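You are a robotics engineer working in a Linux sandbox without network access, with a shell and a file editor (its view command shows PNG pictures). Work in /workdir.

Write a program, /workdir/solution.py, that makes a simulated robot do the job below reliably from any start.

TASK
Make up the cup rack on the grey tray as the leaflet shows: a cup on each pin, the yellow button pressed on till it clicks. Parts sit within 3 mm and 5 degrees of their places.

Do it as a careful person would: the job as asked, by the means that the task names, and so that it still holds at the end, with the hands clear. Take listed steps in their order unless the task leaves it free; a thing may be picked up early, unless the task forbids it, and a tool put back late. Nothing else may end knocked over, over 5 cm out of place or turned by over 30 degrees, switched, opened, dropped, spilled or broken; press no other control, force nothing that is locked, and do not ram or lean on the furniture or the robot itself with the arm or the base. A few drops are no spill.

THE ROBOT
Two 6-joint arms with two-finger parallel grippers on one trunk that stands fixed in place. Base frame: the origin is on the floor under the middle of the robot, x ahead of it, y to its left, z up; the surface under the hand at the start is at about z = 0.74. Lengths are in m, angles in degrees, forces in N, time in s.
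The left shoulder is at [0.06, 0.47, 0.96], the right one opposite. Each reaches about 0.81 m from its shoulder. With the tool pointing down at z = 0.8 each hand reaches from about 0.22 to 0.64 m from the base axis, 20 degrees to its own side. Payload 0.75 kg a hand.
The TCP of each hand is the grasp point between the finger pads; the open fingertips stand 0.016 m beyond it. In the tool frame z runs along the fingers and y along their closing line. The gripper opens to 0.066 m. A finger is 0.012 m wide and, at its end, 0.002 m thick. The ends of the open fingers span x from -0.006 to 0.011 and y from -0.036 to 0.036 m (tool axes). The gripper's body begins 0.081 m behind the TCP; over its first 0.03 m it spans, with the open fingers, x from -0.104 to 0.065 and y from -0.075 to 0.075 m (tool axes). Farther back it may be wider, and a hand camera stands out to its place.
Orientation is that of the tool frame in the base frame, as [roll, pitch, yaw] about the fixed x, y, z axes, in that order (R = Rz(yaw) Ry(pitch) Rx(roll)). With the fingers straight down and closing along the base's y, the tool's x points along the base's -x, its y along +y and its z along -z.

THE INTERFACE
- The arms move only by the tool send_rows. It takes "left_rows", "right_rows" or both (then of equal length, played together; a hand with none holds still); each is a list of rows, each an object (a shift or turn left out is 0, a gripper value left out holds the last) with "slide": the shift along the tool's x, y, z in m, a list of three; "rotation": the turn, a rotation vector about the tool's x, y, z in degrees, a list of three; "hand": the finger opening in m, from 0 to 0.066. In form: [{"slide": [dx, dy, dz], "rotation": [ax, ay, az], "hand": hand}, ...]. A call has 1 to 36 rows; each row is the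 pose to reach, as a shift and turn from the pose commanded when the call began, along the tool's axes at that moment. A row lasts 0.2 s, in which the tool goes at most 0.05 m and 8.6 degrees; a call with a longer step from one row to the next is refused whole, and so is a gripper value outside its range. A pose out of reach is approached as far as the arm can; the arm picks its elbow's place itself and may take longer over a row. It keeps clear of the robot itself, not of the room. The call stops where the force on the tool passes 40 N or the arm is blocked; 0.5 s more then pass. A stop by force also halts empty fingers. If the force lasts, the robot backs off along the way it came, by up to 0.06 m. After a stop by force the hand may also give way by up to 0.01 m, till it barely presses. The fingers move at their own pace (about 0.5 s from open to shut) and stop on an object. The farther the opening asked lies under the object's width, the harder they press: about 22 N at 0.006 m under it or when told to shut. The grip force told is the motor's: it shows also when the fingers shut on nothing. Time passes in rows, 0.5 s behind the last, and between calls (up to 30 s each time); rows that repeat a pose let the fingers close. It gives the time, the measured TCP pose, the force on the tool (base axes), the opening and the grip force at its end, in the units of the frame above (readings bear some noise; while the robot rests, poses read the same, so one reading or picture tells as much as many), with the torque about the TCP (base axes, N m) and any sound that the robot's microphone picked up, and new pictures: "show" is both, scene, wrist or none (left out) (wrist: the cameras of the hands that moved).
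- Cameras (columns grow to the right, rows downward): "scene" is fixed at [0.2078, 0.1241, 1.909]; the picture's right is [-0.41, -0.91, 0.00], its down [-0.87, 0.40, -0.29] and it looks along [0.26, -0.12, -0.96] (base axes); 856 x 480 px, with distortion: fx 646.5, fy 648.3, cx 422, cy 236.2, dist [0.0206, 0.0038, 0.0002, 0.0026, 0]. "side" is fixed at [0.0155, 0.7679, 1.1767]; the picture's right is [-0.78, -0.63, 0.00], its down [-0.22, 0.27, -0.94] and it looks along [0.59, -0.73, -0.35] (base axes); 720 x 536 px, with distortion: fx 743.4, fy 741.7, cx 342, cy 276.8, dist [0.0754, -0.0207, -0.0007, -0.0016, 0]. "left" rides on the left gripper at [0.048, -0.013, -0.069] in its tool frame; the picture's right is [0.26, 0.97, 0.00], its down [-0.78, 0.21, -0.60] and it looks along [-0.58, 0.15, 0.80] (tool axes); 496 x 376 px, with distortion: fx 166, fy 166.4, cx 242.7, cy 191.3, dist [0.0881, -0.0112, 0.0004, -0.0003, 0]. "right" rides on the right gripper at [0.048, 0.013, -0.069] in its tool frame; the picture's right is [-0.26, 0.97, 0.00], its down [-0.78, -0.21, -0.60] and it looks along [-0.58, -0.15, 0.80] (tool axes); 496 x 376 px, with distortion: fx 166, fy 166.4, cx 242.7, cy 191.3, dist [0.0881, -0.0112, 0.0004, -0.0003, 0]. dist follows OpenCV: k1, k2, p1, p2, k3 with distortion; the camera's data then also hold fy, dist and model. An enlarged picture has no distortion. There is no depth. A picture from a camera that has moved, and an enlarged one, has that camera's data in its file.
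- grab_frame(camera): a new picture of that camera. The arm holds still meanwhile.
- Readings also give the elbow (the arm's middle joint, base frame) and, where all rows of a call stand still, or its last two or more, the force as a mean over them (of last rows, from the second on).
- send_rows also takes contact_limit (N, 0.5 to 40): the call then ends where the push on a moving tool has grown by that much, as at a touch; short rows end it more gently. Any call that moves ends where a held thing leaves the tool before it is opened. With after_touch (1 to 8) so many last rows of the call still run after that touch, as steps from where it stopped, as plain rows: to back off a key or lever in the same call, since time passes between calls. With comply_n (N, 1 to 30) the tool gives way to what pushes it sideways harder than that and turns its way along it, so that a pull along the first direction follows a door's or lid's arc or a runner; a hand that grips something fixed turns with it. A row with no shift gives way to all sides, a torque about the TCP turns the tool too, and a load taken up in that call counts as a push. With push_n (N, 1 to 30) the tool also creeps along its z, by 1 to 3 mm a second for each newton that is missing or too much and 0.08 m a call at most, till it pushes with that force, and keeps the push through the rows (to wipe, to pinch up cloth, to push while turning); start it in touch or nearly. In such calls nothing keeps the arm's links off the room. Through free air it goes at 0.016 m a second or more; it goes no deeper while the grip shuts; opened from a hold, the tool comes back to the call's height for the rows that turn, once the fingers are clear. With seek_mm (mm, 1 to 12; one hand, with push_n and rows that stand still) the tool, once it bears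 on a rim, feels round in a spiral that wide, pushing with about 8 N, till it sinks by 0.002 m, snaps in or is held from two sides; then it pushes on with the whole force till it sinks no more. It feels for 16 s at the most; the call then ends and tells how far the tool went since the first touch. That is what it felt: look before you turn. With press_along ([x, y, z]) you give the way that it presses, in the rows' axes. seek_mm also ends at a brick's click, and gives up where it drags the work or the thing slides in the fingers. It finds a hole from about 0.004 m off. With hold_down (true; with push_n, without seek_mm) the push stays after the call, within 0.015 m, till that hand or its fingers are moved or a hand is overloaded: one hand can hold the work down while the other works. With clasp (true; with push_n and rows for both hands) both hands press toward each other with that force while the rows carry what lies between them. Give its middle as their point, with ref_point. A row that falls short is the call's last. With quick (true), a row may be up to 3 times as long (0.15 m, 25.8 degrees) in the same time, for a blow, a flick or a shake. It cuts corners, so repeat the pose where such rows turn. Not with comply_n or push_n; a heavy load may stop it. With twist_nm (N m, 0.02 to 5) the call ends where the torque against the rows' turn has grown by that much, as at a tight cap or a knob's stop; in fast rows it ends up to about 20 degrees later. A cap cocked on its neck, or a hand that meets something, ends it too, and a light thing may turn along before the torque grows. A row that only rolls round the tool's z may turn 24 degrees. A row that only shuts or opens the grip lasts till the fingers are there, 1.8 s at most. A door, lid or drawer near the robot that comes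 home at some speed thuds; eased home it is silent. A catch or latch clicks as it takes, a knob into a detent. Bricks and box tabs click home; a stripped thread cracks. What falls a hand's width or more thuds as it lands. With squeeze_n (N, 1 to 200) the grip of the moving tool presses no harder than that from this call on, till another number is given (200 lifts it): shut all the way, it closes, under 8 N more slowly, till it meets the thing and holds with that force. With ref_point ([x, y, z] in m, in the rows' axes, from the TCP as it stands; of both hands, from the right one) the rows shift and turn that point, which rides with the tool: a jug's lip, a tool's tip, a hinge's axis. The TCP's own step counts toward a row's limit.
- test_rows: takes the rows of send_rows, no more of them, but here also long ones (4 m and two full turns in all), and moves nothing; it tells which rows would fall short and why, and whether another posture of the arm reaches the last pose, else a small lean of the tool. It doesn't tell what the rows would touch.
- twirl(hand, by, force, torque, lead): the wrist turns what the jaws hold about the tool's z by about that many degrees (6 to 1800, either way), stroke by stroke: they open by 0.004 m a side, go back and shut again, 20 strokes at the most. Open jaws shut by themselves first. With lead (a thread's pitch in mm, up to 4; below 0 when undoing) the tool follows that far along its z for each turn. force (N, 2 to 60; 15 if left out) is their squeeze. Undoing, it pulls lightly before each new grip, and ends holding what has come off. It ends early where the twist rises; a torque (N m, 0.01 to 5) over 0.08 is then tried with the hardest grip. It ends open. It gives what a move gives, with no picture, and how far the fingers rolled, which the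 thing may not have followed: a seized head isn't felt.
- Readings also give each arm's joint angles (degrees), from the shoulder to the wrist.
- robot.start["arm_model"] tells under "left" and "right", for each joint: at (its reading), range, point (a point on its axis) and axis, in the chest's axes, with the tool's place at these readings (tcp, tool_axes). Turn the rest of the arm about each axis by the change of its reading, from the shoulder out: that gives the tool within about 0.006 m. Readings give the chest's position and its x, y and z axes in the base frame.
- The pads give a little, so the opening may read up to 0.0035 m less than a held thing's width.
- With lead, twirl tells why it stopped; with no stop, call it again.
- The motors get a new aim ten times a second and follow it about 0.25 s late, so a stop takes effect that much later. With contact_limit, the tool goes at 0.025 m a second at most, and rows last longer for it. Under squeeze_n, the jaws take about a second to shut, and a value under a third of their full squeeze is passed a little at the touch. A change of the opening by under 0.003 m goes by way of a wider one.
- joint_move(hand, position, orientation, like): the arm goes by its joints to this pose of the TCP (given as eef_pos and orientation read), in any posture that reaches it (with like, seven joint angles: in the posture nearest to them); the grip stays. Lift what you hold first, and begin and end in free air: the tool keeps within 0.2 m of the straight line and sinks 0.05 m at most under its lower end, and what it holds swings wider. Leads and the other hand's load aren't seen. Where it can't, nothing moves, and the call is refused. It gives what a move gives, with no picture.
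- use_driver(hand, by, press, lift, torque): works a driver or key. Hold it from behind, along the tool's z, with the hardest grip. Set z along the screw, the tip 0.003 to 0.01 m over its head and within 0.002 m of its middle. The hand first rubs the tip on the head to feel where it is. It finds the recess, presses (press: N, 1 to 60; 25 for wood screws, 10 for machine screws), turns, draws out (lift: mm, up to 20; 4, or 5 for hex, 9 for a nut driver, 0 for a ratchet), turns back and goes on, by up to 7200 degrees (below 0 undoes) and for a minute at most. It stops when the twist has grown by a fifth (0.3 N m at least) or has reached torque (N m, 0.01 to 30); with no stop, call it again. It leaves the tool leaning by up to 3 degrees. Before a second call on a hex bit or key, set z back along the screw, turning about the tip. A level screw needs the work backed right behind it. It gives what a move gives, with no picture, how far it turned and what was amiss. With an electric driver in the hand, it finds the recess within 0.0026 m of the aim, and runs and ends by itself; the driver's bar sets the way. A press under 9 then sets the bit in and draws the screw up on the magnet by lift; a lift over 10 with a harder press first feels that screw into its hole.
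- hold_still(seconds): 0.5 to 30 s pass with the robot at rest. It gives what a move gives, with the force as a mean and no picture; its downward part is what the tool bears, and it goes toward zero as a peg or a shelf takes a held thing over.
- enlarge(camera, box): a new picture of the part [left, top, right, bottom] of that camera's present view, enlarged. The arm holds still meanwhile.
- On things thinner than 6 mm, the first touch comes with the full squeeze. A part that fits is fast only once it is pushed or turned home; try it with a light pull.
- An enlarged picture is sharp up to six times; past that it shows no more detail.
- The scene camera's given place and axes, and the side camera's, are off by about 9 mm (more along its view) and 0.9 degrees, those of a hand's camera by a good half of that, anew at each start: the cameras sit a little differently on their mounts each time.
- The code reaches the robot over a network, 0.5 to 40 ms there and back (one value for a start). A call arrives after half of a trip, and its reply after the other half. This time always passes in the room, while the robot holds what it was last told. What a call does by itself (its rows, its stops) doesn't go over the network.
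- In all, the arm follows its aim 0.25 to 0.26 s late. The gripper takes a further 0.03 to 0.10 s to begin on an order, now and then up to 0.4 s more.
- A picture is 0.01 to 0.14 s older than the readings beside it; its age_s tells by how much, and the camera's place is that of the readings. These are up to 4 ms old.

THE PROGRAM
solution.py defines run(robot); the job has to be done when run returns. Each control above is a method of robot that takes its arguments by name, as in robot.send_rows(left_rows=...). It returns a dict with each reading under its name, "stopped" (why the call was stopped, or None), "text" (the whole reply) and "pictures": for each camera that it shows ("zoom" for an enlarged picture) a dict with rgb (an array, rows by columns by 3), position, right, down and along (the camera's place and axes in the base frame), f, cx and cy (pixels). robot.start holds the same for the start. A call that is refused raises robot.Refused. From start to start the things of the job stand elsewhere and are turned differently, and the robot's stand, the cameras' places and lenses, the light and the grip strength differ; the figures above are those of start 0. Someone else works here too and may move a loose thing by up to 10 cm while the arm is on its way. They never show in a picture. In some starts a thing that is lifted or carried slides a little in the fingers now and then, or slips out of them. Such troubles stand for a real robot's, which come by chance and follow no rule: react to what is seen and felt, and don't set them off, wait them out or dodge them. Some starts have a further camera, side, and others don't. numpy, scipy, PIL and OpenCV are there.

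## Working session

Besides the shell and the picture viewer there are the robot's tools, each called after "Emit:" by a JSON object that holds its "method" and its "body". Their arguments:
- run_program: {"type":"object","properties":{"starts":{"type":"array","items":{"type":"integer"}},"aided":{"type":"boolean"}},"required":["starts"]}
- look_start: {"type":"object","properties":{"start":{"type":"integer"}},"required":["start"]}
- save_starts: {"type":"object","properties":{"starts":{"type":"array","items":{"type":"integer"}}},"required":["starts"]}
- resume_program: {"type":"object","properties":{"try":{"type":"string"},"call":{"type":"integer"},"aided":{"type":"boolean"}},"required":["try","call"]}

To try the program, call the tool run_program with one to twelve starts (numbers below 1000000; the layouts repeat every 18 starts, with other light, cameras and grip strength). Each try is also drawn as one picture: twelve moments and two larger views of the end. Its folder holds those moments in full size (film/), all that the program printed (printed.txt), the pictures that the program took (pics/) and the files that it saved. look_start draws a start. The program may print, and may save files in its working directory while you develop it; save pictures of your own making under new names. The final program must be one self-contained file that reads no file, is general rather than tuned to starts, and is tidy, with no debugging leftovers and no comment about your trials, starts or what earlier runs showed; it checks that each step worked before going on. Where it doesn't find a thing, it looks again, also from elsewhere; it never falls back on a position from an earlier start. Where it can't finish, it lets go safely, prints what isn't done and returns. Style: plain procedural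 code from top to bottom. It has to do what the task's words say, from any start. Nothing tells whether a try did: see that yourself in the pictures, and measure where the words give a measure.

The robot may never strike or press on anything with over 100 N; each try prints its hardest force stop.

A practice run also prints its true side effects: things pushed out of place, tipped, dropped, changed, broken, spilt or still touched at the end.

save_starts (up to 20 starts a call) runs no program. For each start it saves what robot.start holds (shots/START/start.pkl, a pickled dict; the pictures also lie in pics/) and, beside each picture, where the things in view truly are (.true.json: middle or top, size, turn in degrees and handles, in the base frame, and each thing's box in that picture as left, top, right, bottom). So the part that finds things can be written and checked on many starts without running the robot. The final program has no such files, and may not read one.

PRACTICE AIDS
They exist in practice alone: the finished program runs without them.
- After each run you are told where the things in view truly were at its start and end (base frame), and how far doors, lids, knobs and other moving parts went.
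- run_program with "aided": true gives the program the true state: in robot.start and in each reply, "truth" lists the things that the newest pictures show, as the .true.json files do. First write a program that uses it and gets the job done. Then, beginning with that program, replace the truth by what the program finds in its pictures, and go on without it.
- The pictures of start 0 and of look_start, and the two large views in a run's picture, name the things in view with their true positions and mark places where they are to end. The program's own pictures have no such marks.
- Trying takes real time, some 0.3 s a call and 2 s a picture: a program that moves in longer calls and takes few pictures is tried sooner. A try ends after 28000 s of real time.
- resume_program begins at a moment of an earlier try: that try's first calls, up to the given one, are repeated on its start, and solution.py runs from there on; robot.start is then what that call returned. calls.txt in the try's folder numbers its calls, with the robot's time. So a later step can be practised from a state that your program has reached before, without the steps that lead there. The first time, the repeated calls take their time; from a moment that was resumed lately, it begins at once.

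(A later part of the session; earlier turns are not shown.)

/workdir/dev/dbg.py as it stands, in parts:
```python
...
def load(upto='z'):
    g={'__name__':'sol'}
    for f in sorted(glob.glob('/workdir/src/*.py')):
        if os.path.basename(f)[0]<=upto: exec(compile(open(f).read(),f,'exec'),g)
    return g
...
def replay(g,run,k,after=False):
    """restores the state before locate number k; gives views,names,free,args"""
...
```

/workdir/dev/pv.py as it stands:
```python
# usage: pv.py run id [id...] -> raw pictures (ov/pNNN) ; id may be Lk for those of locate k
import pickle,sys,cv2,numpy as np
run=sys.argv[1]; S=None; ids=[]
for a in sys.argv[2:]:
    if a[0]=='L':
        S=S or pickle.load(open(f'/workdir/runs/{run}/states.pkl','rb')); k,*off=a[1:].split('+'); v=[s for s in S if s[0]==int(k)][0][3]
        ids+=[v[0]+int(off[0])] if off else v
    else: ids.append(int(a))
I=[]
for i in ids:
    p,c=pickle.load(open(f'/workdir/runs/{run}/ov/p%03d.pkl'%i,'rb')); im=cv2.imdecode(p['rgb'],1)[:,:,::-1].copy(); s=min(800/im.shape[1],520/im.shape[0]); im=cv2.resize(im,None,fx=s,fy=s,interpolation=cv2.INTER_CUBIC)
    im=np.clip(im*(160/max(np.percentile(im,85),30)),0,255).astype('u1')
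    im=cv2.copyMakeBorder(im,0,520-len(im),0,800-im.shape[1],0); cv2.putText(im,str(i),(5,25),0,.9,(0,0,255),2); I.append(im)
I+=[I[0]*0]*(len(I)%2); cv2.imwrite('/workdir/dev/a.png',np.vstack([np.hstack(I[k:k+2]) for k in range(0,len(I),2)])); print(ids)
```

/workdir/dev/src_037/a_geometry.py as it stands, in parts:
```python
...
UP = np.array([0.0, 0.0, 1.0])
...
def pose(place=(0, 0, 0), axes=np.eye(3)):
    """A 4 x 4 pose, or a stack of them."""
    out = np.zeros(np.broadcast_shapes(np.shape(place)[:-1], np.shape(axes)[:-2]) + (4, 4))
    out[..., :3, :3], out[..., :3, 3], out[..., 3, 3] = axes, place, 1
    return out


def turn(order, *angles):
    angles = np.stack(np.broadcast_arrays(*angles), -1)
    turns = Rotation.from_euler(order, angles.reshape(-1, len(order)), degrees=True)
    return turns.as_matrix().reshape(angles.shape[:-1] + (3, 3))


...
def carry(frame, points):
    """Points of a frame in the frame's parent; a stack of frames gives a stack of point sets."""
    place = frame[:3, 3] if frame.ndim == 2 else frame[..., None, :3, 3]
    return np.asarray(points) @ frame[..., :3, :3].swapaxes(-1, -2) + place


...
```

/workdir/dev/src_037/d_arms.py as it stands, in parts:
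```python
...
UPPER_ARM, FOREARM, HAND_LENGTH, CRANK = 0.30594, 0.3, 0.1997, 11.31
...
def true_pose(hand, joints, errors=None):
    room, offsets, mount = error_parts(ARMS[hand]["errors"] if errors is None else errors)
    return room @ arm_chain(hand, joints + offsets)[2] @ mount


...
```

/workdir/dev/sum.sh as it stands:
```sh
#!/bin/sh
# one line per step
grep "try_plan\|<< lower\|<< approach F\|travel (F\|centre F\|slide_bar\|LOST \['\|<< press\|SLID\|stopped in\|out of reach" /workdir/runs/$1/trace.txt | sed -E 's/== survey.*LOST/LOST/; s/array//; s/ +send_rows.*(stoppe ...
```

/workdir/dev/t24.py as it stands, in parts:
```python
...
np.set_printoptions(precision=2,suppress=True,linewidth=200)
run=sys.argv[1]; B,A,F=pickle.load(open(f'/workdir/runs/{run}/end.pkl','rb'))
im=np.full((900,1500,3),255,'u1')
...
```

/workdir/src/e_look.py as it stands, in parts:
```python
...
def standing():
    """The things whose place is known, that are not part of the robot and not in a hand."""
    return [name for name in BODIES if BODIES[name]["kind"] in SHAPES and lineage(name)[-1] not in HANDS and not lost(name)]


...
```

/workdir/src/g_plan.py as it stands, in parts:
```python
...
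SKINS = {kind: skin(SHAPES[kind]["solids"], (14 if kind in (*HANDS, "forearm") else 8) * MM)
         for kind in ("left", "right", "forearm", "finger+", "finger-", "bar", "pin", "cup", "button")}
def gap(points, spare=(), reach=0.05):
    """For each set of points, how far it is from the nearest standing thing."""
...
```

View /workdir/runs/038_start123/film.png

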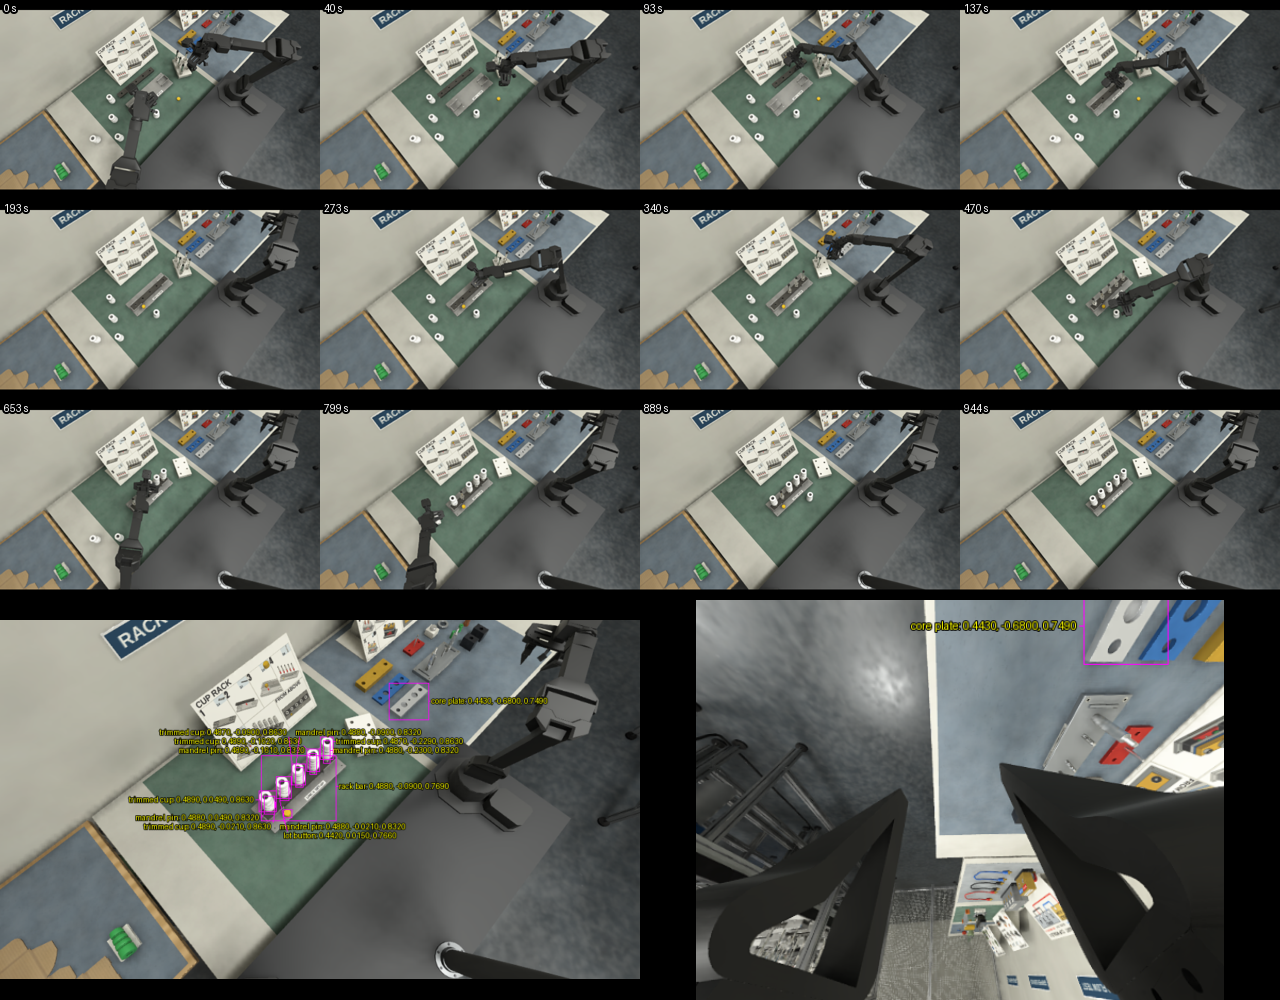

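```bash
cd /workdir; sh dev/sum.sh 027_start125 200 | head -12; grep -n "c[5-9][0-9] " runs/027_start125/trace.txt | grep -v "joint_move" | sed -n '20,75p' | cut -d: -f2- | cut -c1-185
```

```text
[6 c16 slide_bar 12.5 left bar h10 | slide_bar (True, ([ 8.4, -6.4, 0. , 0. , 0. , 5.4])) | 
[10 c35 13.5 left bar h10 l28 seat tray [ 0. 0. 20.] | lower (True, ([ 0.6, -0.1, 0.3, 0. , -0.3])) | (True, 'bar') | 
[33 c78 6.8 right button h10 l20 seat None [350. -40. 740.] | lower (False, ([ 1.6, 4.7, 13.1, 0.4, -1. ])) | lower (False, ([ 6.3, 1.9, 13.9, -0.1, -1.1])) | (False, 'button') | 
[92 c207 8.0 right button h10 l12 seat None [350. -40. 740.] | approach False | (False, 'button') | 
[94 c214 9.6 right button h10 l27 seat None [390. 0. 740.] | approach False | (False, 'button') | 
[97 c222 11.6 right button h10 l33 seat None [390. 0. 740.] | approach False | (False, 'button') | 
[100 c230 12.7 right button h10 l5 seat None [350. -40. 740.] | lower (True, ([ 0.7, 2.8, 3.2, 0.1, -0.1])) | (True, 'button') | 
[111 c264 1.5 left button h10 l20 seat tray [-46.2 105. 18. ] | lower (True, ([ 1.3, -0.3, 1.1, -0.2, -0.3])) | press (True, ['snap']) | (True, 'button') | 
[122 c303 1.4 left pin 3 h88 l33 seat bar [ 0. 140. 1.] | SLID pin 3 True [-0.2 0.8 -2.5 0.4 0.1] | lower (True, ([ 0.3, -0.9, -0.7, 0.6, 0.4])) | (True, 'pin 3') | 
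[139 c342 6.4 left pin 2 h88 l47 seat bar [ 0. 70. 1.] | lower (True, ([ 0.3, -0.3, -0.1, 0.3, 0.2])) | (True, 'pin 2') | 
[156 c385 6.6 right pin 5 h88 l33 seat bar [ 0. -140. 1.] | SLID pin 5 True [-0.5 0.1 -3.1 0. 0.5] | lower (True, ([ 0.3, 0.2, -0.9, -0.1, -0.1])) | (True, 'pin 5') | 
[23 c56 161s]       err [ 0.7 -1.1  4.6] dq [ 0.2 -4.1 -0.9 -1.7  2.6 -3.6] q [-25.  45.  76. -31.  47.  84.] way [-1  1  1 -1 -1  1]
[23 c57 162s]     send_rows l {'n': 4} t132 [536.  163.7 792.8] F [-15.4, 9.3, 12.3] w40.7 31.2   
[23 c57 162s]       err [ 1.  -1.1 11.5] dq [  1.3 -11.2  -1.   -1.9   9.6  -4.6] q [-25.  45.  76. -31.  47.  85.] way [-1  1  1 -1 -1  1]
[24 c58 163s]   locate bar 0.83 step [-0.1 -0.4  0.4 -2.7  0.  -0.2] sd [0.3 0.2 0.3 0.2 0.9 0.1] bar:180/0.8
[25 c58 163s]   locate left 0.74 step [-0.2  0.  -0.1 -0.1  0.   0. ] sd [0.9 0.9 0.5 0.2 0.1 0.2] tray:122/0.9 block:15/0.6 pin 1:70/0.6 pin 2:72/0.7 pin 3:13/0.9 pin 4:55/0.6 pin 5:65
[25 c58 163s] << off_seat bar 18.9 [ 0.8 -1.9  9.2 -3.3 -0.1]
[25 c59 167s]     send_rows l {'n': 16} t136 [536.5 163.1 821. ] F [4.7, -2.4, -12.4] w40.7 31.3   
[25 c59 167s]       err [ 0.3 -1.1  1.5] dq [-0.8  1.6 -6.9  3.5  7.1  0. ] q [-25.  43.  75. -29.  51.  82.] way [-1 -1 -1  1  1 -1]
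[26 c60 168s]   locate bar 0.72 step [ 0.   0.   0.1 -0.1  0.2  0.2] sd [0.3 0.3 0.3 0.2 1.1 0.2] bar:179/0.7
[27 c60 168s]   locate left 0.74 step [ 0.2 -0.  -0.  -0.1 -0.1  0. ] sd [0.8 0.9 0.7 0.2 0.1 0.2] tray:116/1.0 block:9/0.7 pin 1:59/0.7 cup 1:12/0.6 pin 2:50/0.8 pin 4:47/0.5 pin 5:60/
[28 c61 170s]   locate bar 0.74 step [-0.2  0.4  0.2  0.1  0.6  0. ] sd [0.3 0.3 0.3 0.2 1.  0.2] bar:179/0.8
[29 c61 170s]   locate left 0.74 step [ 0.  -0.1  0.1 -0.  -0.1 -0. ] sd [0.7 0.8 0.6 0.2 0.1 0.2] tray:116/1.0 block:9/0.7 pin 1:59/0.7 cup 1:12/0.5 pin 2:49/0.7 pin 4:46/0.6 pin 5:59/
[29 c62 171s]     send_rows l {'n': 4} t138 [535.8 165.9 808.3] F [-0.1, 0.8, -2.2] w40.7 31.6   
[29 c62 171s]       err [ 0.6  1.  -1.2] dq [ 0.6  0.1  2.4  0.3 -4.1  0.6] q [-26.  43.  76. -25.  49.  79.] way [-1  1  1  1 -1 -1]
[29 c62 171s] << centre True
[29 c63 173s]     send_rows l {'n': 5} t140 [535.6 164.2 795.9] F [-0.3, -0.2, -2.5] w40.7 31.1   
[29 c63 173s]       err [ 0.4 -0.5  1.4] dq [-0.9 -1.3 -0.7  2.4 -0.  -4.8] q [-26.  45.  76. -26.  48.  80.] way [-1  1  1 -1 -1  1]
[29 c64 174s]     send_rows l {'n': 3} t141 [535.3 164.4 788.2] F [0.9, -1.1, -2.0] w40.7 30.8   
[29 c64 174s]       err [ 0.1 -0.2  0.7] dq [ 0.2 -1.2  1.4 -2.1 -1.5 -1.3] q [-26.  46.  76. -26.  47.  81.] way [ 1  1  1 -1 -1  1]
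[29 c65 176s]     send_rows l {'n': 4} t142 [535.7 164.7 783.6] F [-8.9, 4.3, 1.3] w40.7 31.2   
[29 c65 176s]       err [0.6 0.2 3.1] dq [ 0.1 -3.4 -0.1  2.6  1.9 -3.9] q [-26.  46.  76. -26.  46.  81.] way [ 1  1 -1 -1 -1  1]
[30 c66 177s]   locate bar 0.82 step [-0.1 -0.3  0.1 -0.1 -0.2  0. ] sd [0.3 0.2 0.3 0.2 1.  0.2] bar:179/0.8
[31 c66 177s]   locate left 0.74 step [-0.1  0.2 -0.1 -0.   0.1  0.1] sd [0.8 0.9 0.4 0.2 0.1 0.2] tray:136/0.9 block:24/0.7 pin 1:81/0.6 pin 2:85/0.7 pin 3:33/0.8 pin 4:68/0.6 pin 5:74
[31 c66 177s] << off_seat bar 0.4 [ 0.6 -0.1  0.3  0.  -0.3]
[31 c66 177s] << lower (True, array([ 0.6, -0.1,  0.3,  0. , -0.3]))
[31 c67 178s]     send_rows l {'n': 3} t143 [535.7 164.8 783.7] F [-2.5, 0.7, 2.3] w40.7 31.2   
[31 c67 178s]       err [-0.   0.1  0.1] dq [ 0.5 -0.1  0.2 -1.7  0.3  2.5] q [-26.  46.  76. -27.  46.  81.] way [ 1  1 -1 -1 -1  1]
[31 c68 180s]     send_rows l {'n': 2} t145 [535.5 164.9 783.7] F [-5.1, 2.4, -1.1] w41.0 14.5   
[31 c69 181s]     send_rows l {'n': 2} t146 [534.8 165.  783.5] F [-5.1, 1.4, 0.3] w42.9 0.1   
[31 c70 183s]     send_rows l {'n': 2} t148 [534.5 165.  783.6] F [-4.6, 1.6, 1.0] w47.1 0.2   
[31 c71 184s]     send_rows l {'n': 2} t149 [534.3 165.  783.6] F [-5.8, 3.2, 0.3] w52.8 0.0   
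[31 c72 185s]     send_rows l {'n': 7} t151 [525.6 185.7 824.6] F [9.8, -4.6, -3.0] w52.8 0.0   
[31 c72 185s]       err [-3.5  1.5 -0.7] dq [-0.5 -1.7  2.5  5.   7.4  1.1] q [-24.  39.  79. -25.  51.  81.] way [ 1 -1  1  1  1  1]
[32 c73 187s]   locate left 0.74 step [-0.  -0.   0.2 -0.  -0.  -0.1] sd [0.6 0.7 0.4 0.2 0.1 0.2] tray:143/0.8 bar:205/0.9 block:52/0.7 pin 1:69/0.7 cup 1:32/0.7 pin 2:74/0.7 pin 3:78/
[32 c73 187s] << off_seat bar 1.5 [ 0.6 -0.5 -0.7 -0.3  0.1]
[32 c73 187s] << try_plan (True, 'bar')
[32 c74 191s]     send_rows l {'n': 36} t159 [ 130.1  777.  1074.2] F [1.5, 7.4, 2.9] w52.8 0.1   
[32 c75 193s]     send_rows l {'n': 4} t160 [ 130.   776.8 1074.1] F [2.0, 6.8, 3.2] w52.8 0.1   
[32 c75 193s]       err [ 1.1 -2.2  3.6] dq [-2.  -8.6  2.5 -1.1 -1.9 -1.6] q [ 77. -14. 103.  -0.  83.   4.] way [ 1 -1  1  1  1 -1]
[32 c75 193s] << travel (True, 'left')
[33 c78 198s] == survey tray:210/0.80 leaflet:170/0.86 block:107/0.85 button:36/0.76 cup 1:33/0.93 cup 2:35/0.91 cup 3:35/0.89 cup 4:34/0.83 cup 5:35/0.82 pin 1:182/0.72 pin 2:178/0.80 
[33 c78 199s] >> try_plan cost=6.8 hand=right name=button height=10 lean=20 turn=36.4 seat None [350. -40. 740.]
[33 c79 203s]     send_rows r {'n': 31} t168 [ 508.3 -294.4  797. ] F [1.4, -0.2, 2.4] w46.0 0.2   
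[33 c79 203s]       err [-0.  -1.5 -8. ] dq [-1.8 11.2 -2.3  1.  -2.9 -2.6] q [ 21.  29. 104.   1.  28.   2.] way [ 1  1  1 -1 -1  1]
[33 c79 203s] << travel (True, 'right')
[34 c81 206s]   locate right 0.70 step [ 1.3 -4.1 -0.8  0.3 -0.2  0.1] sd [1.6 1.6 0.6 0.4 0.4 0.5] block:52/0.5 button:214/0.8 pin 5:35/0.8
[34 c82 206s]     send_rows r {'n': 3} t169 [ 510.2 -287.8  794.9] F [-5.6, -3.8, 2.6] w46.0 0.0   
[34 c82 206s]       err [-1.1 -0.3 -2.1] dq [ 1.2  1.9  1.1 -5.7 -0.6  8.1] q [ 22.  30. 103.   0.  28.   3.] way [ 1  1 -1  1 -1  1]
[34 c83 208s]     send_rows r {'n': 3} t171 [ 517.8 -283.2  772.6] F [-7.0, -1.6, 2.7] w46.0 0.1   
[34 c83 208s]       err [-1.3  1.6 -1. ] dq [ 2.   0.6  1.4  1.9 -1.7 -2.1] q [ 22.  34. 101.   1.  26.   2.] way [-1  1 -1  1 -1 -1]
[35 c85 210s]   locate right 0.71 step [ 0.3  0.1  0.  -0.1 -0.2 -0. ] sd [1.1 1.1 0.5 0.3 0.3 0.5] block:29/0.4 button:207/0.8 pin 5:9/0.8
[35 c86 211s]     send_rows r {'n': 3} t172 [ 523.6 -283.2  763.5] F [-6.5, -2.5, 3.0] w46.0 0.1   
[35 c86 211s]       err [0.8 0.2 0.1] dq [-0.2  0.9 -2.1  0.6  1.2 -3.2] q [22. 36. 99.  1. 26.  2.] way [-1  1 -1 -1 -1  1]
[35 c86 211s] << approach True
[35 c87 212s]     send_rows r {'n': 2} t173 [ 523.9 -283.7  763.4] F [-7.9, -3.1, 3.3] w24.7 32.9   
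[35 c88 215s]     send_rows r {'n': 14} t176 [ 523.3 -283.8  805.8] F [3.7, 2.2, -5.3] w24.7 32.8   
```

```bash
cd /workdir; grep -E "c(8[89]|9[0-9]|10[0-4]) " runs/027_start125/trace.txt | grep -v "joint_move\|send_rows" | cut -c1-165; grep -E "c(20[4-9]|21[0-3]) " runs/027_start125/trace.txt | grep -v "joint_move\|send_rows" | cut -c1-165
```

```text
[35 c88 215s]       err [-0.3 -0.5  2.3] dq [-0.3 -3.8  1.7 -0.3  1.1 -0.3] q [22. 31. 99.  0. 31.  3.] way [-1 -1 -1  1  1 -1]
[35 c88 215s] << pick True
[36 c89 216s]   locate button 0.84 step [ 0.2 -0.6 -0.1 -0.2  0.3  0.1] sd [0.7 0.3 0.6 1.1 1.3 1.5] button:70/0.9
[36 c90 223s]       err [ 1.2 -1.6 -2.1] dq [-2.1  2.2  0.2  0.  -0.5 -2.2] q [58. 36. 94.  1. 31.  2.] way [ 1  1 -1 -1 -1  1]
[36 c90 223s] << travel (True, 'right')
[37 c92 225s]   locate button 0.83 step [-0.1  0.   0.3 -0.2 -0.1 -0. ] sd [0.3 0.1 0.3 0.5 0.6 1.5] button:151/0.8
[38 c92 226s]   locate right 0.63 step [ 0.5  1.3 -0.6 -0.2  0.1 -0.2] sd [1.4 1.7 1.3 0.3 0.2 0.2] tray:65/0.6 bar:59/0.7 block:47/0.7 pin 2:12/0.5 pin 3:48/0.6 cup
[38 c93 227s]       err [1.1 1.5 1.1] dq [ 0.7 -0.3 -0.9 -4.7 -3.1  7.3] q [58. 38. 94.  0. 29.  3.] way [ 1  1 -1 -1 -1  1]
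[39 c95 229s]   locate button 0.81 step [-0.2 -0.   0.2 -0.1  0.  -0. ] sd [0.2 0.1 0.2 0.4 0.5 1.5] button:174/0.8
[40 c95 229s]   locate right 0.59 step [-0.1  0.3 -0.2 -0.1  0.   0. ] sd [1.1 1.5 1.2 0.3 0.2 0.2] tray:61/0.6 bar:61/0.6 block:39/0.6 pin 2:7/0.3 pin 3:31/0.6 cup 
[41 c95 230s]   locate right 0.62 step [ 0.7  7.9 -6.4 -0.8  0.7  1.2] sd [1.7 2.3 2.  0.7 0.3 0.4] tray:64/0.6 bar:59/0.6 block:39/0.9 pin 2:6/0.2 pin 3:30/0.6 cup 
[41 c96 235s]       err [-3.5  3.   2.3] dq [ 4.6 -1.8 -2.5  2.3  5.  -4.8] q [58. 39. 93. -0. 27.  1.] way [-1  1 -1 -1 -1 -1]
[41 c97 236s]       err [-2.4  3.3  2.4] dq [ 4.3 -1.9 -1.6 -1.   1.1  4.5] q [58. 39. 93. -0. 27.  2.] way [-1  1  1 -1 -1  1]
[41 c98 237s]       err [-2.2  3.4  2.3] dq [ 3.2 -1.8 -1.1  4.1 -0.6 -1.2] q [58. 39. 93.  0. 27.  1.] way [-1  1  1  1 -1 -1]
[41 c99 238s]       err [-1.4  2.9  2.3] dq [ 3.1 -1.8 -1.  -1.1 -0.6  4.3] q [57. 39. 93. -0. 27.  2.] way [-1  1  1 -1  1  1]
[41 c100 239s]       err [-1.2  2.9  2.2] dq [ 1.9 -1.9 -0.3  4.9 -2.4 -3.1] q [57. 39. 93.  0. 27.  1.] way [-1  1  1  1  1 -1]
[41 c100 239s] << centre True
[41 c101 240s]       err [0.7 3.7 7.8] dq [ 2.1 -8.2 -0.6 -2.6  0.2  1.8] q [57. 39. 93. -1. 26.  2.] way [-1  1  1 -1 -1  1]
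[41 c102 242s]       err [ 3.4 -8.7 -6.6] dq [-7.5  5.   2.9 -3.6  4.2  0. ] q [57. 39. 94. -1. 28.  2.] way [-1 -1  1 -1  1  1]
[42 c104 244s]   locate button 0.83 step [-0.5  0.   0.2  0.1  2.2 -0. ] sd [0.2 0.1 0.2 0.4 0.4 1.5] button:180/0.8
[43 c104 245s]   locate right 0.65 step [ 0.8  0.1 -0.1 -0.1  0.  -0. ] sd [1.3 1.7 1.4 0.5 0.2 0.3] tray:59/0.6 bar:62/0.7 block:36/0.9 pin 3:29/0.6 cup 3:17/0.8 cu
[91 c204 381s]       err [-0.6  0.9  3.6] dq [ 2.3 -5.6 -1.2 -4.1  1.3  1.4] q [-66. -18. 108.  -2.  81.   7.] way [-1 -1 -1 -1  1  1]
[91 c204 381s] << travel (True, 'right')
[91 c205 384s] << find ('button', array([ 553.9, -286. ]))
[92 c207 388s] == survey tray:210/0.80 leaflet:170/0.86 block:107/0.81 button:37/0.09!! cup 1:33/0.93 cup 2:35/0.91 cup 3:35/0.88 cup 4:34/0.83 cup 5:35/0.82 pin 1:1
[92 c207 389s] >> try_plan cost=8.0 hand=right name=button height=10 lean=12 turn=35.6 seat None [350. -40. 740.]
[92 c208 393s]       err [ -2.8  -3.4 -10.8] dq [-1.9  9.3  4.5 -1.  -4.4  2.1] q [23. 42. 80. -1. 49.  4.] way [ 1  1  1 -1 -1  1]
[92 c208 393s] << travel (True, 'right')
[93 c210 396s]   locate right 0.41 step [-1.8 -2.7 -1.4  0.7 -0.1  0.1] sd [1.9 1.6 1.2 0.7 0.6 0.6] block:50/1.0 button:222/0.1 pin 5:33/0.4
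[93 c210 396s] << approach False
[93 c210 396s] << pick False
[93 c210 396s] << try_plan (False, 'button')
[93 c211 400s]       err [0.7 2.7 5.5] dq [  4.4 -11.4   0.9  -1.8  -0.6   3.7] q [-66. -18. 108.  -1.  81.   6.] way [-1 -1  1 -1  1  1]
[93 c211 400s] << travel (True, 'right')
[93 c212 403s] << find ('button', array([ 593.2, -245.4]))
```

```bash
cd /workdir; grep -E "c(44[0-9]|45[0-2]) " runs/027_start118/trace.txt | grep -v "joint_move\|send_rows" | cut -c1-215; echo; grep -E "c(53[3-8]) " runs/027_start126/trace.txt | grep -v "joint_move\|send_rows" | cut -c1-215; echo;  grep -E "c(14[4-9]|15[0-2]) " runs/027_start120/trace.txt | grep -v "joint_move\|send_rows" | cut -c1-215; grep "== survey" runs/027_start119/trace.txt | head -8 | sed -E 's/(tray|leaflet|cup [0-9]|button|bar):[0-9./]+ //g' | cut -c1-200
```

```text
[137 c441 840s]   locate left 0.72 step [ 0.2 -0.   0.2 -0.2 -0.1  0. ] sd [0.6 0.7 0.3 0.1 0.1 0.1] tray:298/0.8 bar:201/0.7 block:28/0.5 button:80/0.7 pin 1:229/0.7 pin 2:71/0.7 cup 2:74/0.5 pin 3:7/0.6 cup 3:63/0
[137 c441 840s] << off_seat cup 5 2.4 [ 0.4 -1.1 -2.1  0.1  0.1]
[137 c441 840s] << try_plan (True, 'cup 5')
[137 c443 846s]       err [ 1.7 -1.2  1.4] dq [-2.2 -2.8 -0.2 -2.6  0.6 -1.8] q [ 73. -23. 112.   1.  81.   2.] way [ 1  1  1 -1 -1  1]
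[137 c443 846s] << travel (True, 'left')
[138 c446 851s] == survey tray:133/0.69 leaflet:141/0.86 block:86/0.76 cup 2:30/0.94 cup 3:27/0.94 cup 1:77/0.89 cup 4:84/0.87 cup 5:69/0.93 pin 1:110/0.78 pin 2:109/0.78 button:72/0.65 LOST []
[138 c446 851s] >> try_plan cost=4.8 hand=left name=cup 2 height=76 lean=44 turn=-48.7 seat pin 2 [ 0.  0. 58.]
[138 c448 857s]       err [ 0.3  0.9 -2.6] dq [ 0.8  2.1  2.1  5.4 -4.8 -4.7] q [-23.  45.  70.  27.  23. -32.] way [-1  1 -1  1 -1 -1]
[138 c448 857s] << travel (True, 'left')
[139 c450 860s]   locate left 0.94 step [-2.2 -0.5 -0.4  0.2 -0.1 -0. ] sd [1.4 2.1 1.4 0.4 0.1 0.4] cup 2:305/0.9
[139 c451 861s]       err [-0.6  0.3 -1.1] dq [ 0.   0.9 -1.8 -5.6  5.   3.7] q [-23.  47.  69.  27.  24. -32.] way [-1  1 -1  1  1 -1]
[139 c452 862s]       err [0.6 0.5 0.3] dq [ 0.5  1.3 -4.3 -4.2  4.9  4.6] q [-22.  53.  61.  25.  25. -29.] way [ 1  1 -1 -1  1  1]

[153 c533 1003s]       err [ 2.4  0.  -1.8] dq [ 5.7  6.  -4.2 -4.4  4.6  5.3] q [-71.  -2. 104.  -1.  65.  -2.] way [ 1  1 -1 -1  1  1]
[153 c533 1003s] << travel (True, 'left')
[154 c534 1005s]   locate left 0.72 step [-0.6 -0.1  0.   0.1  0.1 -0.1] sd [1.2 1.2 1.1 0.2 0.1 0.2] tray:129/0.6 bar:49/0.8 block:47/0.8 button:27/0.7 cup 1:83/0.9 pin 3:14/0.5 pin 4:38/0.6 pin 5:48/0.7 cup 5:70/0
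[154 c534 1005s] << find ('cup 3', 'lost')
[154 c534 1005s] << look_with_hand (True, 'left', -70)
[154 c535 1010s]       err [1.  1.  1.8] dq [-0.8 -3.5  0.9 -0.7 -6.4  1.5] q [ 76. -17. 106.  -2.  76.   3.] way [ 1 -1 -1 -1  1  1]
[154 c535 1010s] << travel (True, 'left')
[154 c536 1014s]       err [ 1.6  0.2 -5.2] dq [-1.6  7.8  0.1 -1.  -1.1  1.7] q [ 68.  -1. 105.   2.  69.  -1.] way [ 1  1 -1 -1  1  1]
[154 c536 1014s] << travel (True, 'right')
[155 c537 1015s]   locate right 0.71 step [-0.3 -0.3 -0.  -0.1  0.   0. ] sd [1.2 1.1 1.1 0.2 0.1 0.2] tray:142/0.6 bar:43/0.8 block:100/0.8 button:16/0.7 cup 1:28/0.7 cup 2:24/0.8 pin 3:10/0.5 pin 4:30/0.6 cup 4:24
[155 c537 1016s] << find ('cup 3', 'lost')
[155 c537 1016s] << look_with_hand (True, 'right', -70)
[155 c537 1016s] >> try_plan cost=5.5 hand=left name=cup 2 height=56 lean=20 turn=-73.7 seat None [350. -40. 740.]
[155 c538 1021s]       err [1.  2.2 4.2] dq [ 4.6 -8.5  1.  -2.7 -0.7  5.1] q [-72. -15. 104.   2.  82.   2.] way [-1 -1 -1 -1  1  1]
[155 c538 1021s] << travel (True, 'right')

[51 c144 297s]       err [-0.4 -0.1  0.1] dq [-0.3 -1.2  2.3  0.3 -2.5 -1.2] q [-45.  38.  86.   8.  45. -48.] way [ 1  1 -1  1 -1 -1]
[51 c144 297s] << centre True
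[51 c145 298s]       err [ 0.8 -0.6  3.1] dq [ 0.5 -3.5 -0.1 -1.2  0.5  1.8] q [-45.  40.  86.   8.  43. -48.] way [ 1  1 -1  1 -1 -1]
[51 c146 300s]       err [ 1.1 -0.7  4.1] dq [ 0.2 -3.9 -1.5 -0.1  3.2 -0. ] q [-45.  40.  86.   8.  44. -48.] way [-1  1 -1  1 -1 -1]
[52 c148 301s]   locate button 0.00 step [ 0.  0.  0. -0. -0. -0.] sd [1.1 1.9 2.  3.6 2.2 1.5] button:0/0.0
[53 c148 302s]   locate button 0.00 step [ 0.  0.  0. -0. -0. -0.] sd [ 1.1  1.9 18.1  3.6  2.2  1.5] button:0/0.0
[54 c148 302s]   locate button 0.00 step [ 0.  0.  0. -0. -0. -0.] sd [ 2.5  4.7 13.   9.   5.2  3. ] button:0/0.0
[54 c148 302s] << SLID button False [-0.  0.  0. -0. -0.]
[54 c148 302s] << off_seat button 1.6 [ 1.1 -0.7  1.1 -0.2 -0.1]
[54 c148 302s] << lower (True, array([ 1.1, -0.7,  1.1, -0.2, -0.1]))
[54 c149 303s]       err [ 1.  -0.5  1.9] dq [ 0.  -2.1  0.3  1.5 -1.2  0.4] q [-45.  40.  86.   8.  43. -48.] way [-1  1  1  1 -1 -1]
[54 c149 303s] << press (True, ['snap'])
[1 c7 28s] == survey pin 1:162/0.69 pin 2:160/0.75 pin 3:162/0.76 pin 4:168/0.77 pin 5:170/0.76 LOST []
[6 c16 73s] == survey block:75/0.78 pin 1:163/0.70 pin 2:160/0.75 pin 3:163/0.76 pin 4:168/0.75 pin 5:170/0.76 LOST []
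[10 c36 120s] == survey block:75/0.78 pin 1:161/0.30!! pin 2:160/0.75 pin 3:163/0.76 pin 4:168/0.74 pin 5:170/0.77 pin 1:161/0.30!! LOST ['pin 1']
[27 c95 261s] == survey block:75/0.78 pin 2:160/0.76 pin 3:163/0.76 pin 4:168/0.74 pin 5:170/0.77 pin 1:161/0.27!! pin 1:110/0.19!! pin 1:101/0.17!! pin 1:86/0.07!! pin 1:89/0.09!! pin 1:75/0.06!! LOS
[44 c161 384s] == survey block:75/0.79 pin 2:160/0.73 pin 3:163/0.76 pin 4:168/0.75 pin 5:170/0.76 pin 1:161/0.28!! pin 1:110/0.18!! pin 1:99/0.15!! pin 1:84/0.08!! pin 1:87/0.08!! pin 1:73/0.07!! LOS
[61 c222 507s] == survey block:75/0.78 pin 2:160/0.75 pin 4:168/0.75 pin 5:170/0.76 pin 1:163/0.68 pin 3:108/0.79 LOST []
[76 c269 584s] == survey block:78/0.79 pin 1:163/0.67 pin 2:160/0.76 pin 4:168/0.76 pin 3:108/0.80 pin 5:94/0.84 LOST []
[87 c310 652s] == survey block:78/0.79 pin 1:163/0.68 pin 4:168/0.76 pin 2:79/0.89 pin 3:108/0.79 pin 5:95/0.84 LOST []
```

```bash
cd /workdir; grep -E "c(45[6-9]|46[0-9]) " runs/027_start118/trace.txt | grep -v "joint_move\|send_rows" | cut -c1-235; echo; grep -E "c(539|54[0-4]) " runs/027_start126/trace.txt | grep -v "joint_move\|send_rows" | cut -c1-215; python3 dev/pv.py 027_start119 L10+1 L6+1; cat dev/ov.py
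```

```text
[140 c456 866s]       err [-2.1  1.6 -4.5] dq [ 0.5  1.4  3.1 -1.2  3.  -1.4] q [-22.  55.  59.  24.  25. -28.] way [ 1 -1  1  1  1 -1]
[140 c457 866s]       err [ 0.7 -1.1  0.3] dq [ 0.1  0.3  1.  -1.1 -6.3  2.9] q [-22.  55.  58.  24.  24. -28.] way [-1 -1 -1  1 -1  1]
[140 c458 867s]       err [0.8 0.8 0.2] dq [ 0.1  0.4  0.3  8.8 -2.1 -9.4] q [-22.  55.  58.  25.  25. -29.] way [-1 -1 -1  1  1 -1]
[140 c458 867s] << approach True
[140 c460 870s]       err [-3.   0.  -4.3] dq [-0.2  1.7  1.9 -5.3  2.6  5. ] q [-22.  51.  58.  20.  29. -24.] way [-1 -1 -1 -1  1  1]
[140 c460 870s] << pick True
[141 c461 872s]   locate cup 2 0.72 step [-0.9 -0.1  0.4 -0.2 -0.2 -0. ] sd [0.4 0.2 0.2 0.2 0.4 1.5] cup 2:131/0.7
[141 c462 877s]       err [0.5 0.9 2.3] dq [ 1.  -2.  -0.3 -0.3  1.8 -1.2] q [-52.  47.  35.  -3.  53.   8.] way [-1  1 -1 -1  1  1]
[141 c462 877s] << travel (True, 'left')
[142 c464 880s]   locate cup 2 0.72 step [-0.   0.3 -1.1  0.2  0.2  0. ] sd [0.2 0.1 0.2 0.1 0.3 1.5] cup 2:195/0.7
[143 c464 880s]   locate left 0.79 step [ 0.6 -1.4 -2.9 -0.3  0.1  0.3] sd [0.5 0.7 1.  0.2 0.2 0.2] bar:6/0.2 block:72/0.8 cup 1:105/0.9 cup 4:101/0.8
[143 c464 880s] << centre False
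[143 c465 881s]       err [-0.4  0.4  1. ] dq [ 0.1 -2.1  2.1 -1.  -0.   2.6] q [-52.  48.  33.  -3.  55.   8.] way [-1  1 -1  1  1 -1]
[144 c467 883s]   locate cup 2 0.73 step [-0.   0.  -0.   0.   0.   0.1] sd [0.1 0.1 0.2 0.1 0.3 1.5] cup 2:197/0.7
[145 c467 883s]   locate left 0.85 step [-0.1 -0.1 -0.6 -0.1  0.1  0. ] sd [0.4 0.5 0.8 0.2 0.2 0.2] block:67/0.8 cup 1:103/0.9 cup 4:104/0.8
[145 c467 883s] << centre False
[145 c468 885s]       err [2.1 1.3 1.2] dq [ 0.1 -0.9 -0.1  5.8 -0.6 -2.6] q [-52.  50.  25.  -2.  61.   7.] way [-1  1 -1  1  1 -1]
[145 c468 885s] << lower (False, array([  0.3,   5. , 139.9,   0.9,  -0.5]))
[146 c469 886s]   locate cup 2 0.72 step [-0.3 -0.   0.3  0.  -0.4  0. ] sd [0.5 0.2 0.2 0.2 0.4 1.5] cup 2:131/0.7

[155 c539 1026s]       err [ 0.1 -1.6 -3.8] dq [-2.   6.2 -1.3  1.8 -2.3 -4.1] q [-27.  16. 109.  19.  38. -55.] way [-1  1  1  1 -1 -1]
[155 c539 1026s] << travel (True, 'left')
[156 c541 1028s]   locate left 0.49 step [-0.1 -0.7  0.5 -0.2  0.   0.2] sd [0.8 0.9 0.8 0.3 0.2 0.3] tray:79/0.8 bar:12/0.8 cup 2:255/0.0 cup 4:53/0.9
[156 c541 1028s] << approach False
[156 c541 1028s] << pick False
[156 c541 1028s] << try_plan (False, 'cup 2')
[156 c542 1032s]       err [ 1.6 -1.6  4.7] dq [-4.4 -4.5 -4.4  1.2  5.1 -0.2] q [ 76. -17. 106.  -2.  78.   3.] way [ 1 -1 -1 -1  1  1]
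[156 c542 1032s] << travel (True, 'left')
[156 c543 1034s] << find ('cup 2', array([523.7, 242.6]))
[156 c543 1034s] << find ('cup 3', 'lost')
[13, 7]
# usage: ov.py run k [k...]  -> dev/a.png (overlays after the fit)
from dbg import *
g=load('z'); I=[]
for k in sys.argv[2:]:
    V,names,free,a,kw=replay(g,sys.argv[1],int(k),True)
    ims=[overlay(g,v,names,1.5 if v['size'][0]<600 else 1) for v in V]; H=max(len(i) for i in ims)
    im=np.hstack([cv2.copyMakeBorder(i,0,H-len(i),0,0,0) for i in ims]); cv2.putText(im,k,(5,25),0,.9,(0,0,255),2); I.append(im)
W=max(i.shape[1] for i in I)
if W<900 and len(I)>1:
    H=max(len(i) for i in I); I=[cv2.copyMakeBorder(i,0,H-len(i),0,W-i.shape[1],0) for i in I]; I+=[I[0]*0]*(len(I)%2); I=[np.hstack(I[k:k+2]) for k in range(0,len(I),2)]; W*=2
cv2.imwrite('/workdir/dev/a.png',np.vstack([cv2.copyMakeBorder(i,0,0,0,W-i.shape[1],0) for i in I]))
```

View /workdir/dev/a.png

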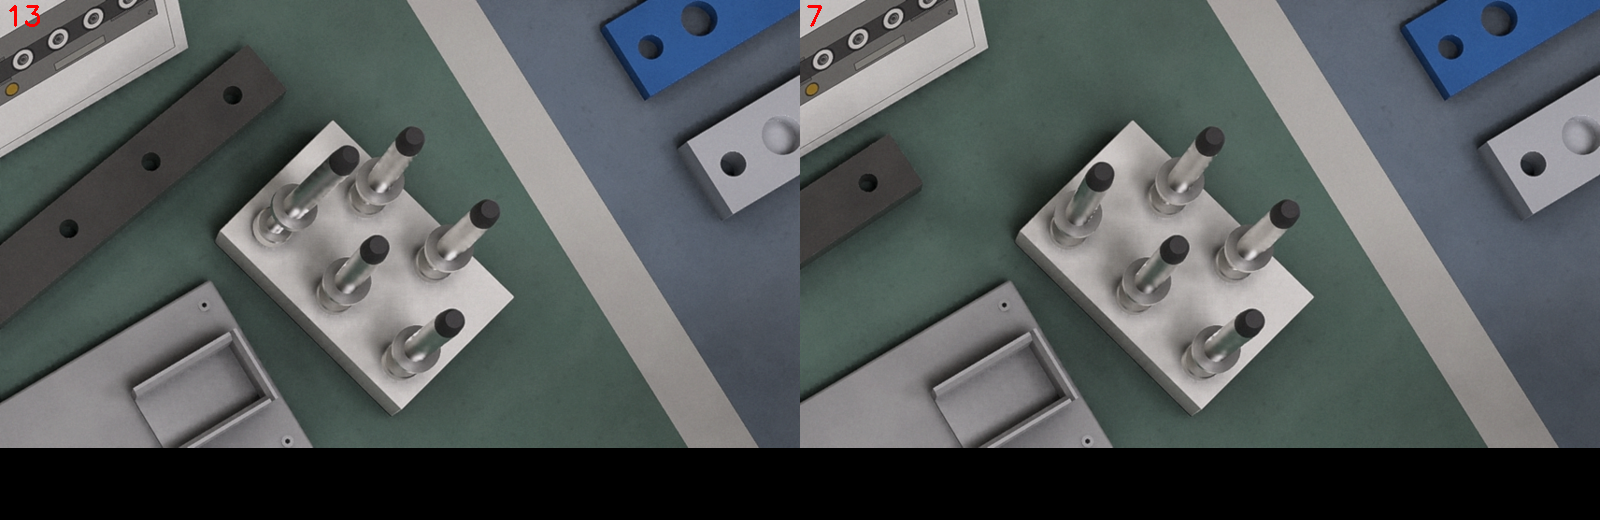

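```bash
cd /workdir; grep -E "c(1[6-9]|2[0-9]|3[0-3]) " runs/027_start119/trace.txt | grep -v "joint_move" | cut -c1-175; cd dev; cat > t26.py <<'EOF'
from dbg import *
g=load('z'); globals().update({k:v for k,v in g.items() if k!='__name__'})
run=sys.argv[1]; replay(g,run,int(sys.argv[2]),True)
F=pickle.load(open(f'/workdir/runs/{run}/end.pkl','rb'))[2]
others=[n for n in standing() if n!=sys.argv[3]]
for k,(h,b,goal,got,*_) in enumerate(F[:int(sys.argv[4])]):
    J=np.linspace(b[0],got,8); fr=true_pose(h,J)
    fa=fr@pose(-HAND_LENGTH*UP,turn('ZY',-J[:,5],-J[:,4]))
    print(k,h,fr[-1,:3,3]*1e3,'palm %.0f forearm %.0f'%(gap(carry(fr,SKINS[h]),others).min()*1e3,gap(carry(fa,SKINS['forearm']),others).min()*1e3))
EOF
python3 t26.py 027_start119 8 "pin 1" 24 | tail -16
```

```text
[6 c16 73s] == survey tray:167/0.73 leaflet:142/0.83 bar:128/0.77 block:75/0.78 button:22/0.80 cup 1:22/0.94 cup 2:22/0.94 cup 3:21/0.93 cup 4:20/0.93 cup 5:20/0.93 pin 1:163/
[6 c16 78s] >> slide_bar cost=10.1 hand=right name=bar height=10
[6 c17 86s]     send_rows r {'n': 36} t61 [ 632.6 -198.   802.9] F [-15.5, -8.9, 2.1] w66.0 0.0   
[6 c18 87s]     send_rows r {'n': 2} t62 [ 634.2 -197.7  799.6] F [-16.9, -9.5, 3.5] w66.0 0.0   
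[6 c18 87s]       err [ -2.5  -2.2 -13.4] dq [-0.5 10.6  3.1 -0.9 -2.9  4.4] q [ 30.  59.  47. -18.  58.  31.] way [-1  1 -1 -1 -1  1]
[6 c18 87s] << travel (True, 'right')
[7 c19 88s]   locate right 0.86 step [ 1.5 -4.7  1.4  0.3  0.4 -0. ] sd [2.3 3.3 0.9 0.4 0.4 0.5] bar:232/0.9
[7 c20 89s]     send_rows r {'n': 3} t63 [ 641.  -191.9  801.4] F [-15.2, -9.0, 1.9] w66.0 0.1   
[7 c20 89s]       err [-1.3 -2.7 -4.7] dq [-2.6  4.7 -2.5  4.8  6.3 -4.8] q [ 30.  61.  43. -17.  60.  30.] way [ 1  1 -1  1  1 -1]
[7 c21 90s]     send_rows r {'n': 3} t64 [ 641.9 -190.4  802. ] F [7.1, 3.3, -3.4] w66.0 0.1   
[7 c21 90s]       err [-0.3 -1.4 -4.1] dq [-1.3  2.5  2.4  1.1 -2.6  1.6] q [ 30.  60.  43. -17.  59.  31.] way [ 1 -1  1 -1 -1  1]
[7 c22 91s]     send_rows r {'n': 3} t65 [ 643.4 -189.9  808.4] F [11.9, 7.0, -3.8] w66.0 0.1   
[7 c22 91s]       err [ 1.2 -0.9  2.3] dq [-1.1 -2.6  1.4 -0.5 -1.7 -2.1] q [ 30.  60.  43. -17.  59.  31.] way [ 1 -1 -1 -1  1 -1]
[7 c23 92s]     send_rows r {'n': 5} t67 [ 649.5 -188.1  781.2] F [-17.6, -9.7, 2.5] w66.0 0.1   
[7 c23 92s]       err [-2.3  0.4 -0.9] dq [ 0.6 -4.6 10.2  2.1 -3.4 -0.4] q [ 30.  65.  38. -17.  59.  30.] way [-1  1 -1  1  1 -1]
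[8 c24 94s]   locate right 0.88 step [ 0.1 -0.3 -0.1 -0.2  0.1  0. ] sd [1.3 1.5 0.6 0.3 0.3 0.4] bar:231/0.9
[8 c25 94s]     send_rows r {'n': 2} t68 [ 654.  -187.9  777.1] F [-18.6, -11.6, 3.0] w66.0 0.1   
[8 c25 94s]       err [ 0.1  0.1 -0.5] dq [ 0.3  2.8 -4.9 -0.5  3.1  2.3] q [ 30.  67.  35. -17.  60.  30.] way [-1  1 -1 -1  1  1]
[8 c25 94s] << approach True
[8 c26 95s]     send_rows r {'n': 3} t69 [ 655.5 -186.9  772. ] F [-16.7, -8.6, 3.1] w66.0 0.1   
[8 c26 95s]       err [-0.6  1.  -0. ] dq [ 1.2 -0.2  0.6 -0.5 -0.2 -1.2] q [ 30.  68.  33. -17.  60.  30.] way [-1  1 -1  1  1 -1]
[8 c27 96s]     send_rows r {'n': 4} t70 [ 655.2 -187.3  771.6] F [-11.0, -6.1, 8.3] w66.0 0.1   
[8 c27 96s]       err [-0.9  0.7 -0.4] dq [ 1.   0.2  0.2 -0.3  1.2  2.1] q [ 30.  68.  33. -17.  61.  30.] way [-1  1 -1  1  1  1]
[8 c28 103s]     send_rows r {'n': 21} t75 [ 645.9 -311.1  771.6] F [11.2, 9.2, -2.1] w66.0 0.1   
[8 c28 103s]       err [-2.9 24.1  2.8] dq [22.  -0.9 -2.1  2.4 -4.4  9.5] q [17. 51. 68. -8. 40.  5.] way [-1 -1  1  1 -1 -1]
[8 c29 106s]     send_rows r {'n': 7} t77 [ 646.4 -310.6  785.9] F [-0.7, 0.4, -4.3] w66.0 0.0   
[8 c29 106s]       err [ 0.4  0.8 -0.7] dq [ 0.5  1.4 -1.1  0.9 -1.2 -0.3] q [17. 50. 67. -7. 42.  5.] way [-1 -1 -1  1  1 -1]
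[8 c30 107s]     send_rows r {'n': 5} t78 [ 636.1 -313.9  820.8] F [13.5, 4.1, -5.1] w66.0 0.1   
[8 c30 107s]       err [2.8 0.3 2.8] dq [-0.4 -0.  -4.1 -0.1 -1.9 -0.9] q [17. 44. 72. -7. 43.  5.] way [-1 -1  1  1  1 -1]
[9 c31 109s]   locate right 0.69 step [ 1.7 -0.6  1.  -0.1  0.  -0.1] sd [1.2 1.4 0.9 0.2 0.3 0.3] bar:119/0.8 block:46/0.8 pin 1:27/0.2
[9 c31 109s] << slide_bar (np.True_, array([ 2.5, 27.8,  0. ,  0. , -0. , -1.7]))
[9 c32 113s]     send_rows r {'n': 36} t86 [ 136.7 -752.6 1070.7] F [-1.8, 5.2, -4.8] w66.0 0.0   
[9 c33 115s]     send_rows r {'n': 3} t88 [ 132.3 -758.  1070.1] F [-0.9, 6.2, -4.2] w66.0 0.1   
[9 c33 115s]       err [-0.3  1.3  1.1] dq [ 1.4 -7.3  5.4 -1.8 -5.5 -0.1] q [-72. -18. 108.  -6.  81.   0.] way [-1  1 -1  1 -1 -1]
[9 c33 115s] << travel (True, 'right')
8 right [ 651.11 -196.13  801.98] palm 39 forearm 50
9 right [ 652.61 -195.67  808.37] palm 40 forearm 50
10 right [ 658.74 -193.87  781.24] palm 41 forearm 50
11 right [ 663.15 -193.66  776.96] palm 46 forearm 50
12 right [ 664.66 -192.67  771.89] palm 44 forearm 50
13 right [ 664.35 -193.04  771.48] palm 43 forearm 50
14 right [ 658.43 -320.12  774.7 ] palm -6 forearm 35
15 right [ 658.82 -319.28  789.04] palm -5 forearm 35
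16 right [ 648.4  -322.14  824.03] palm -7 forearm 50
17 right [ 152.29 -768.8  1072.8 ] palm -0 forearm 50
18 left [329.85 201.81 995.35] palm 50 forearm 50
19 left [ 150.2   768.05 1074.19] palm 50 forearm 50
20 right [ 329.97 -201.   1000.35] palm 50 forearm 50
21 right [ 153.21 -766.51 1075.71] palm 50 forearm 50
22 left [438.92 437.97 995.74] palm 50 forearm 50
23 left [ 147.38  766.31 1071.71] palm 50 forearm 50
```

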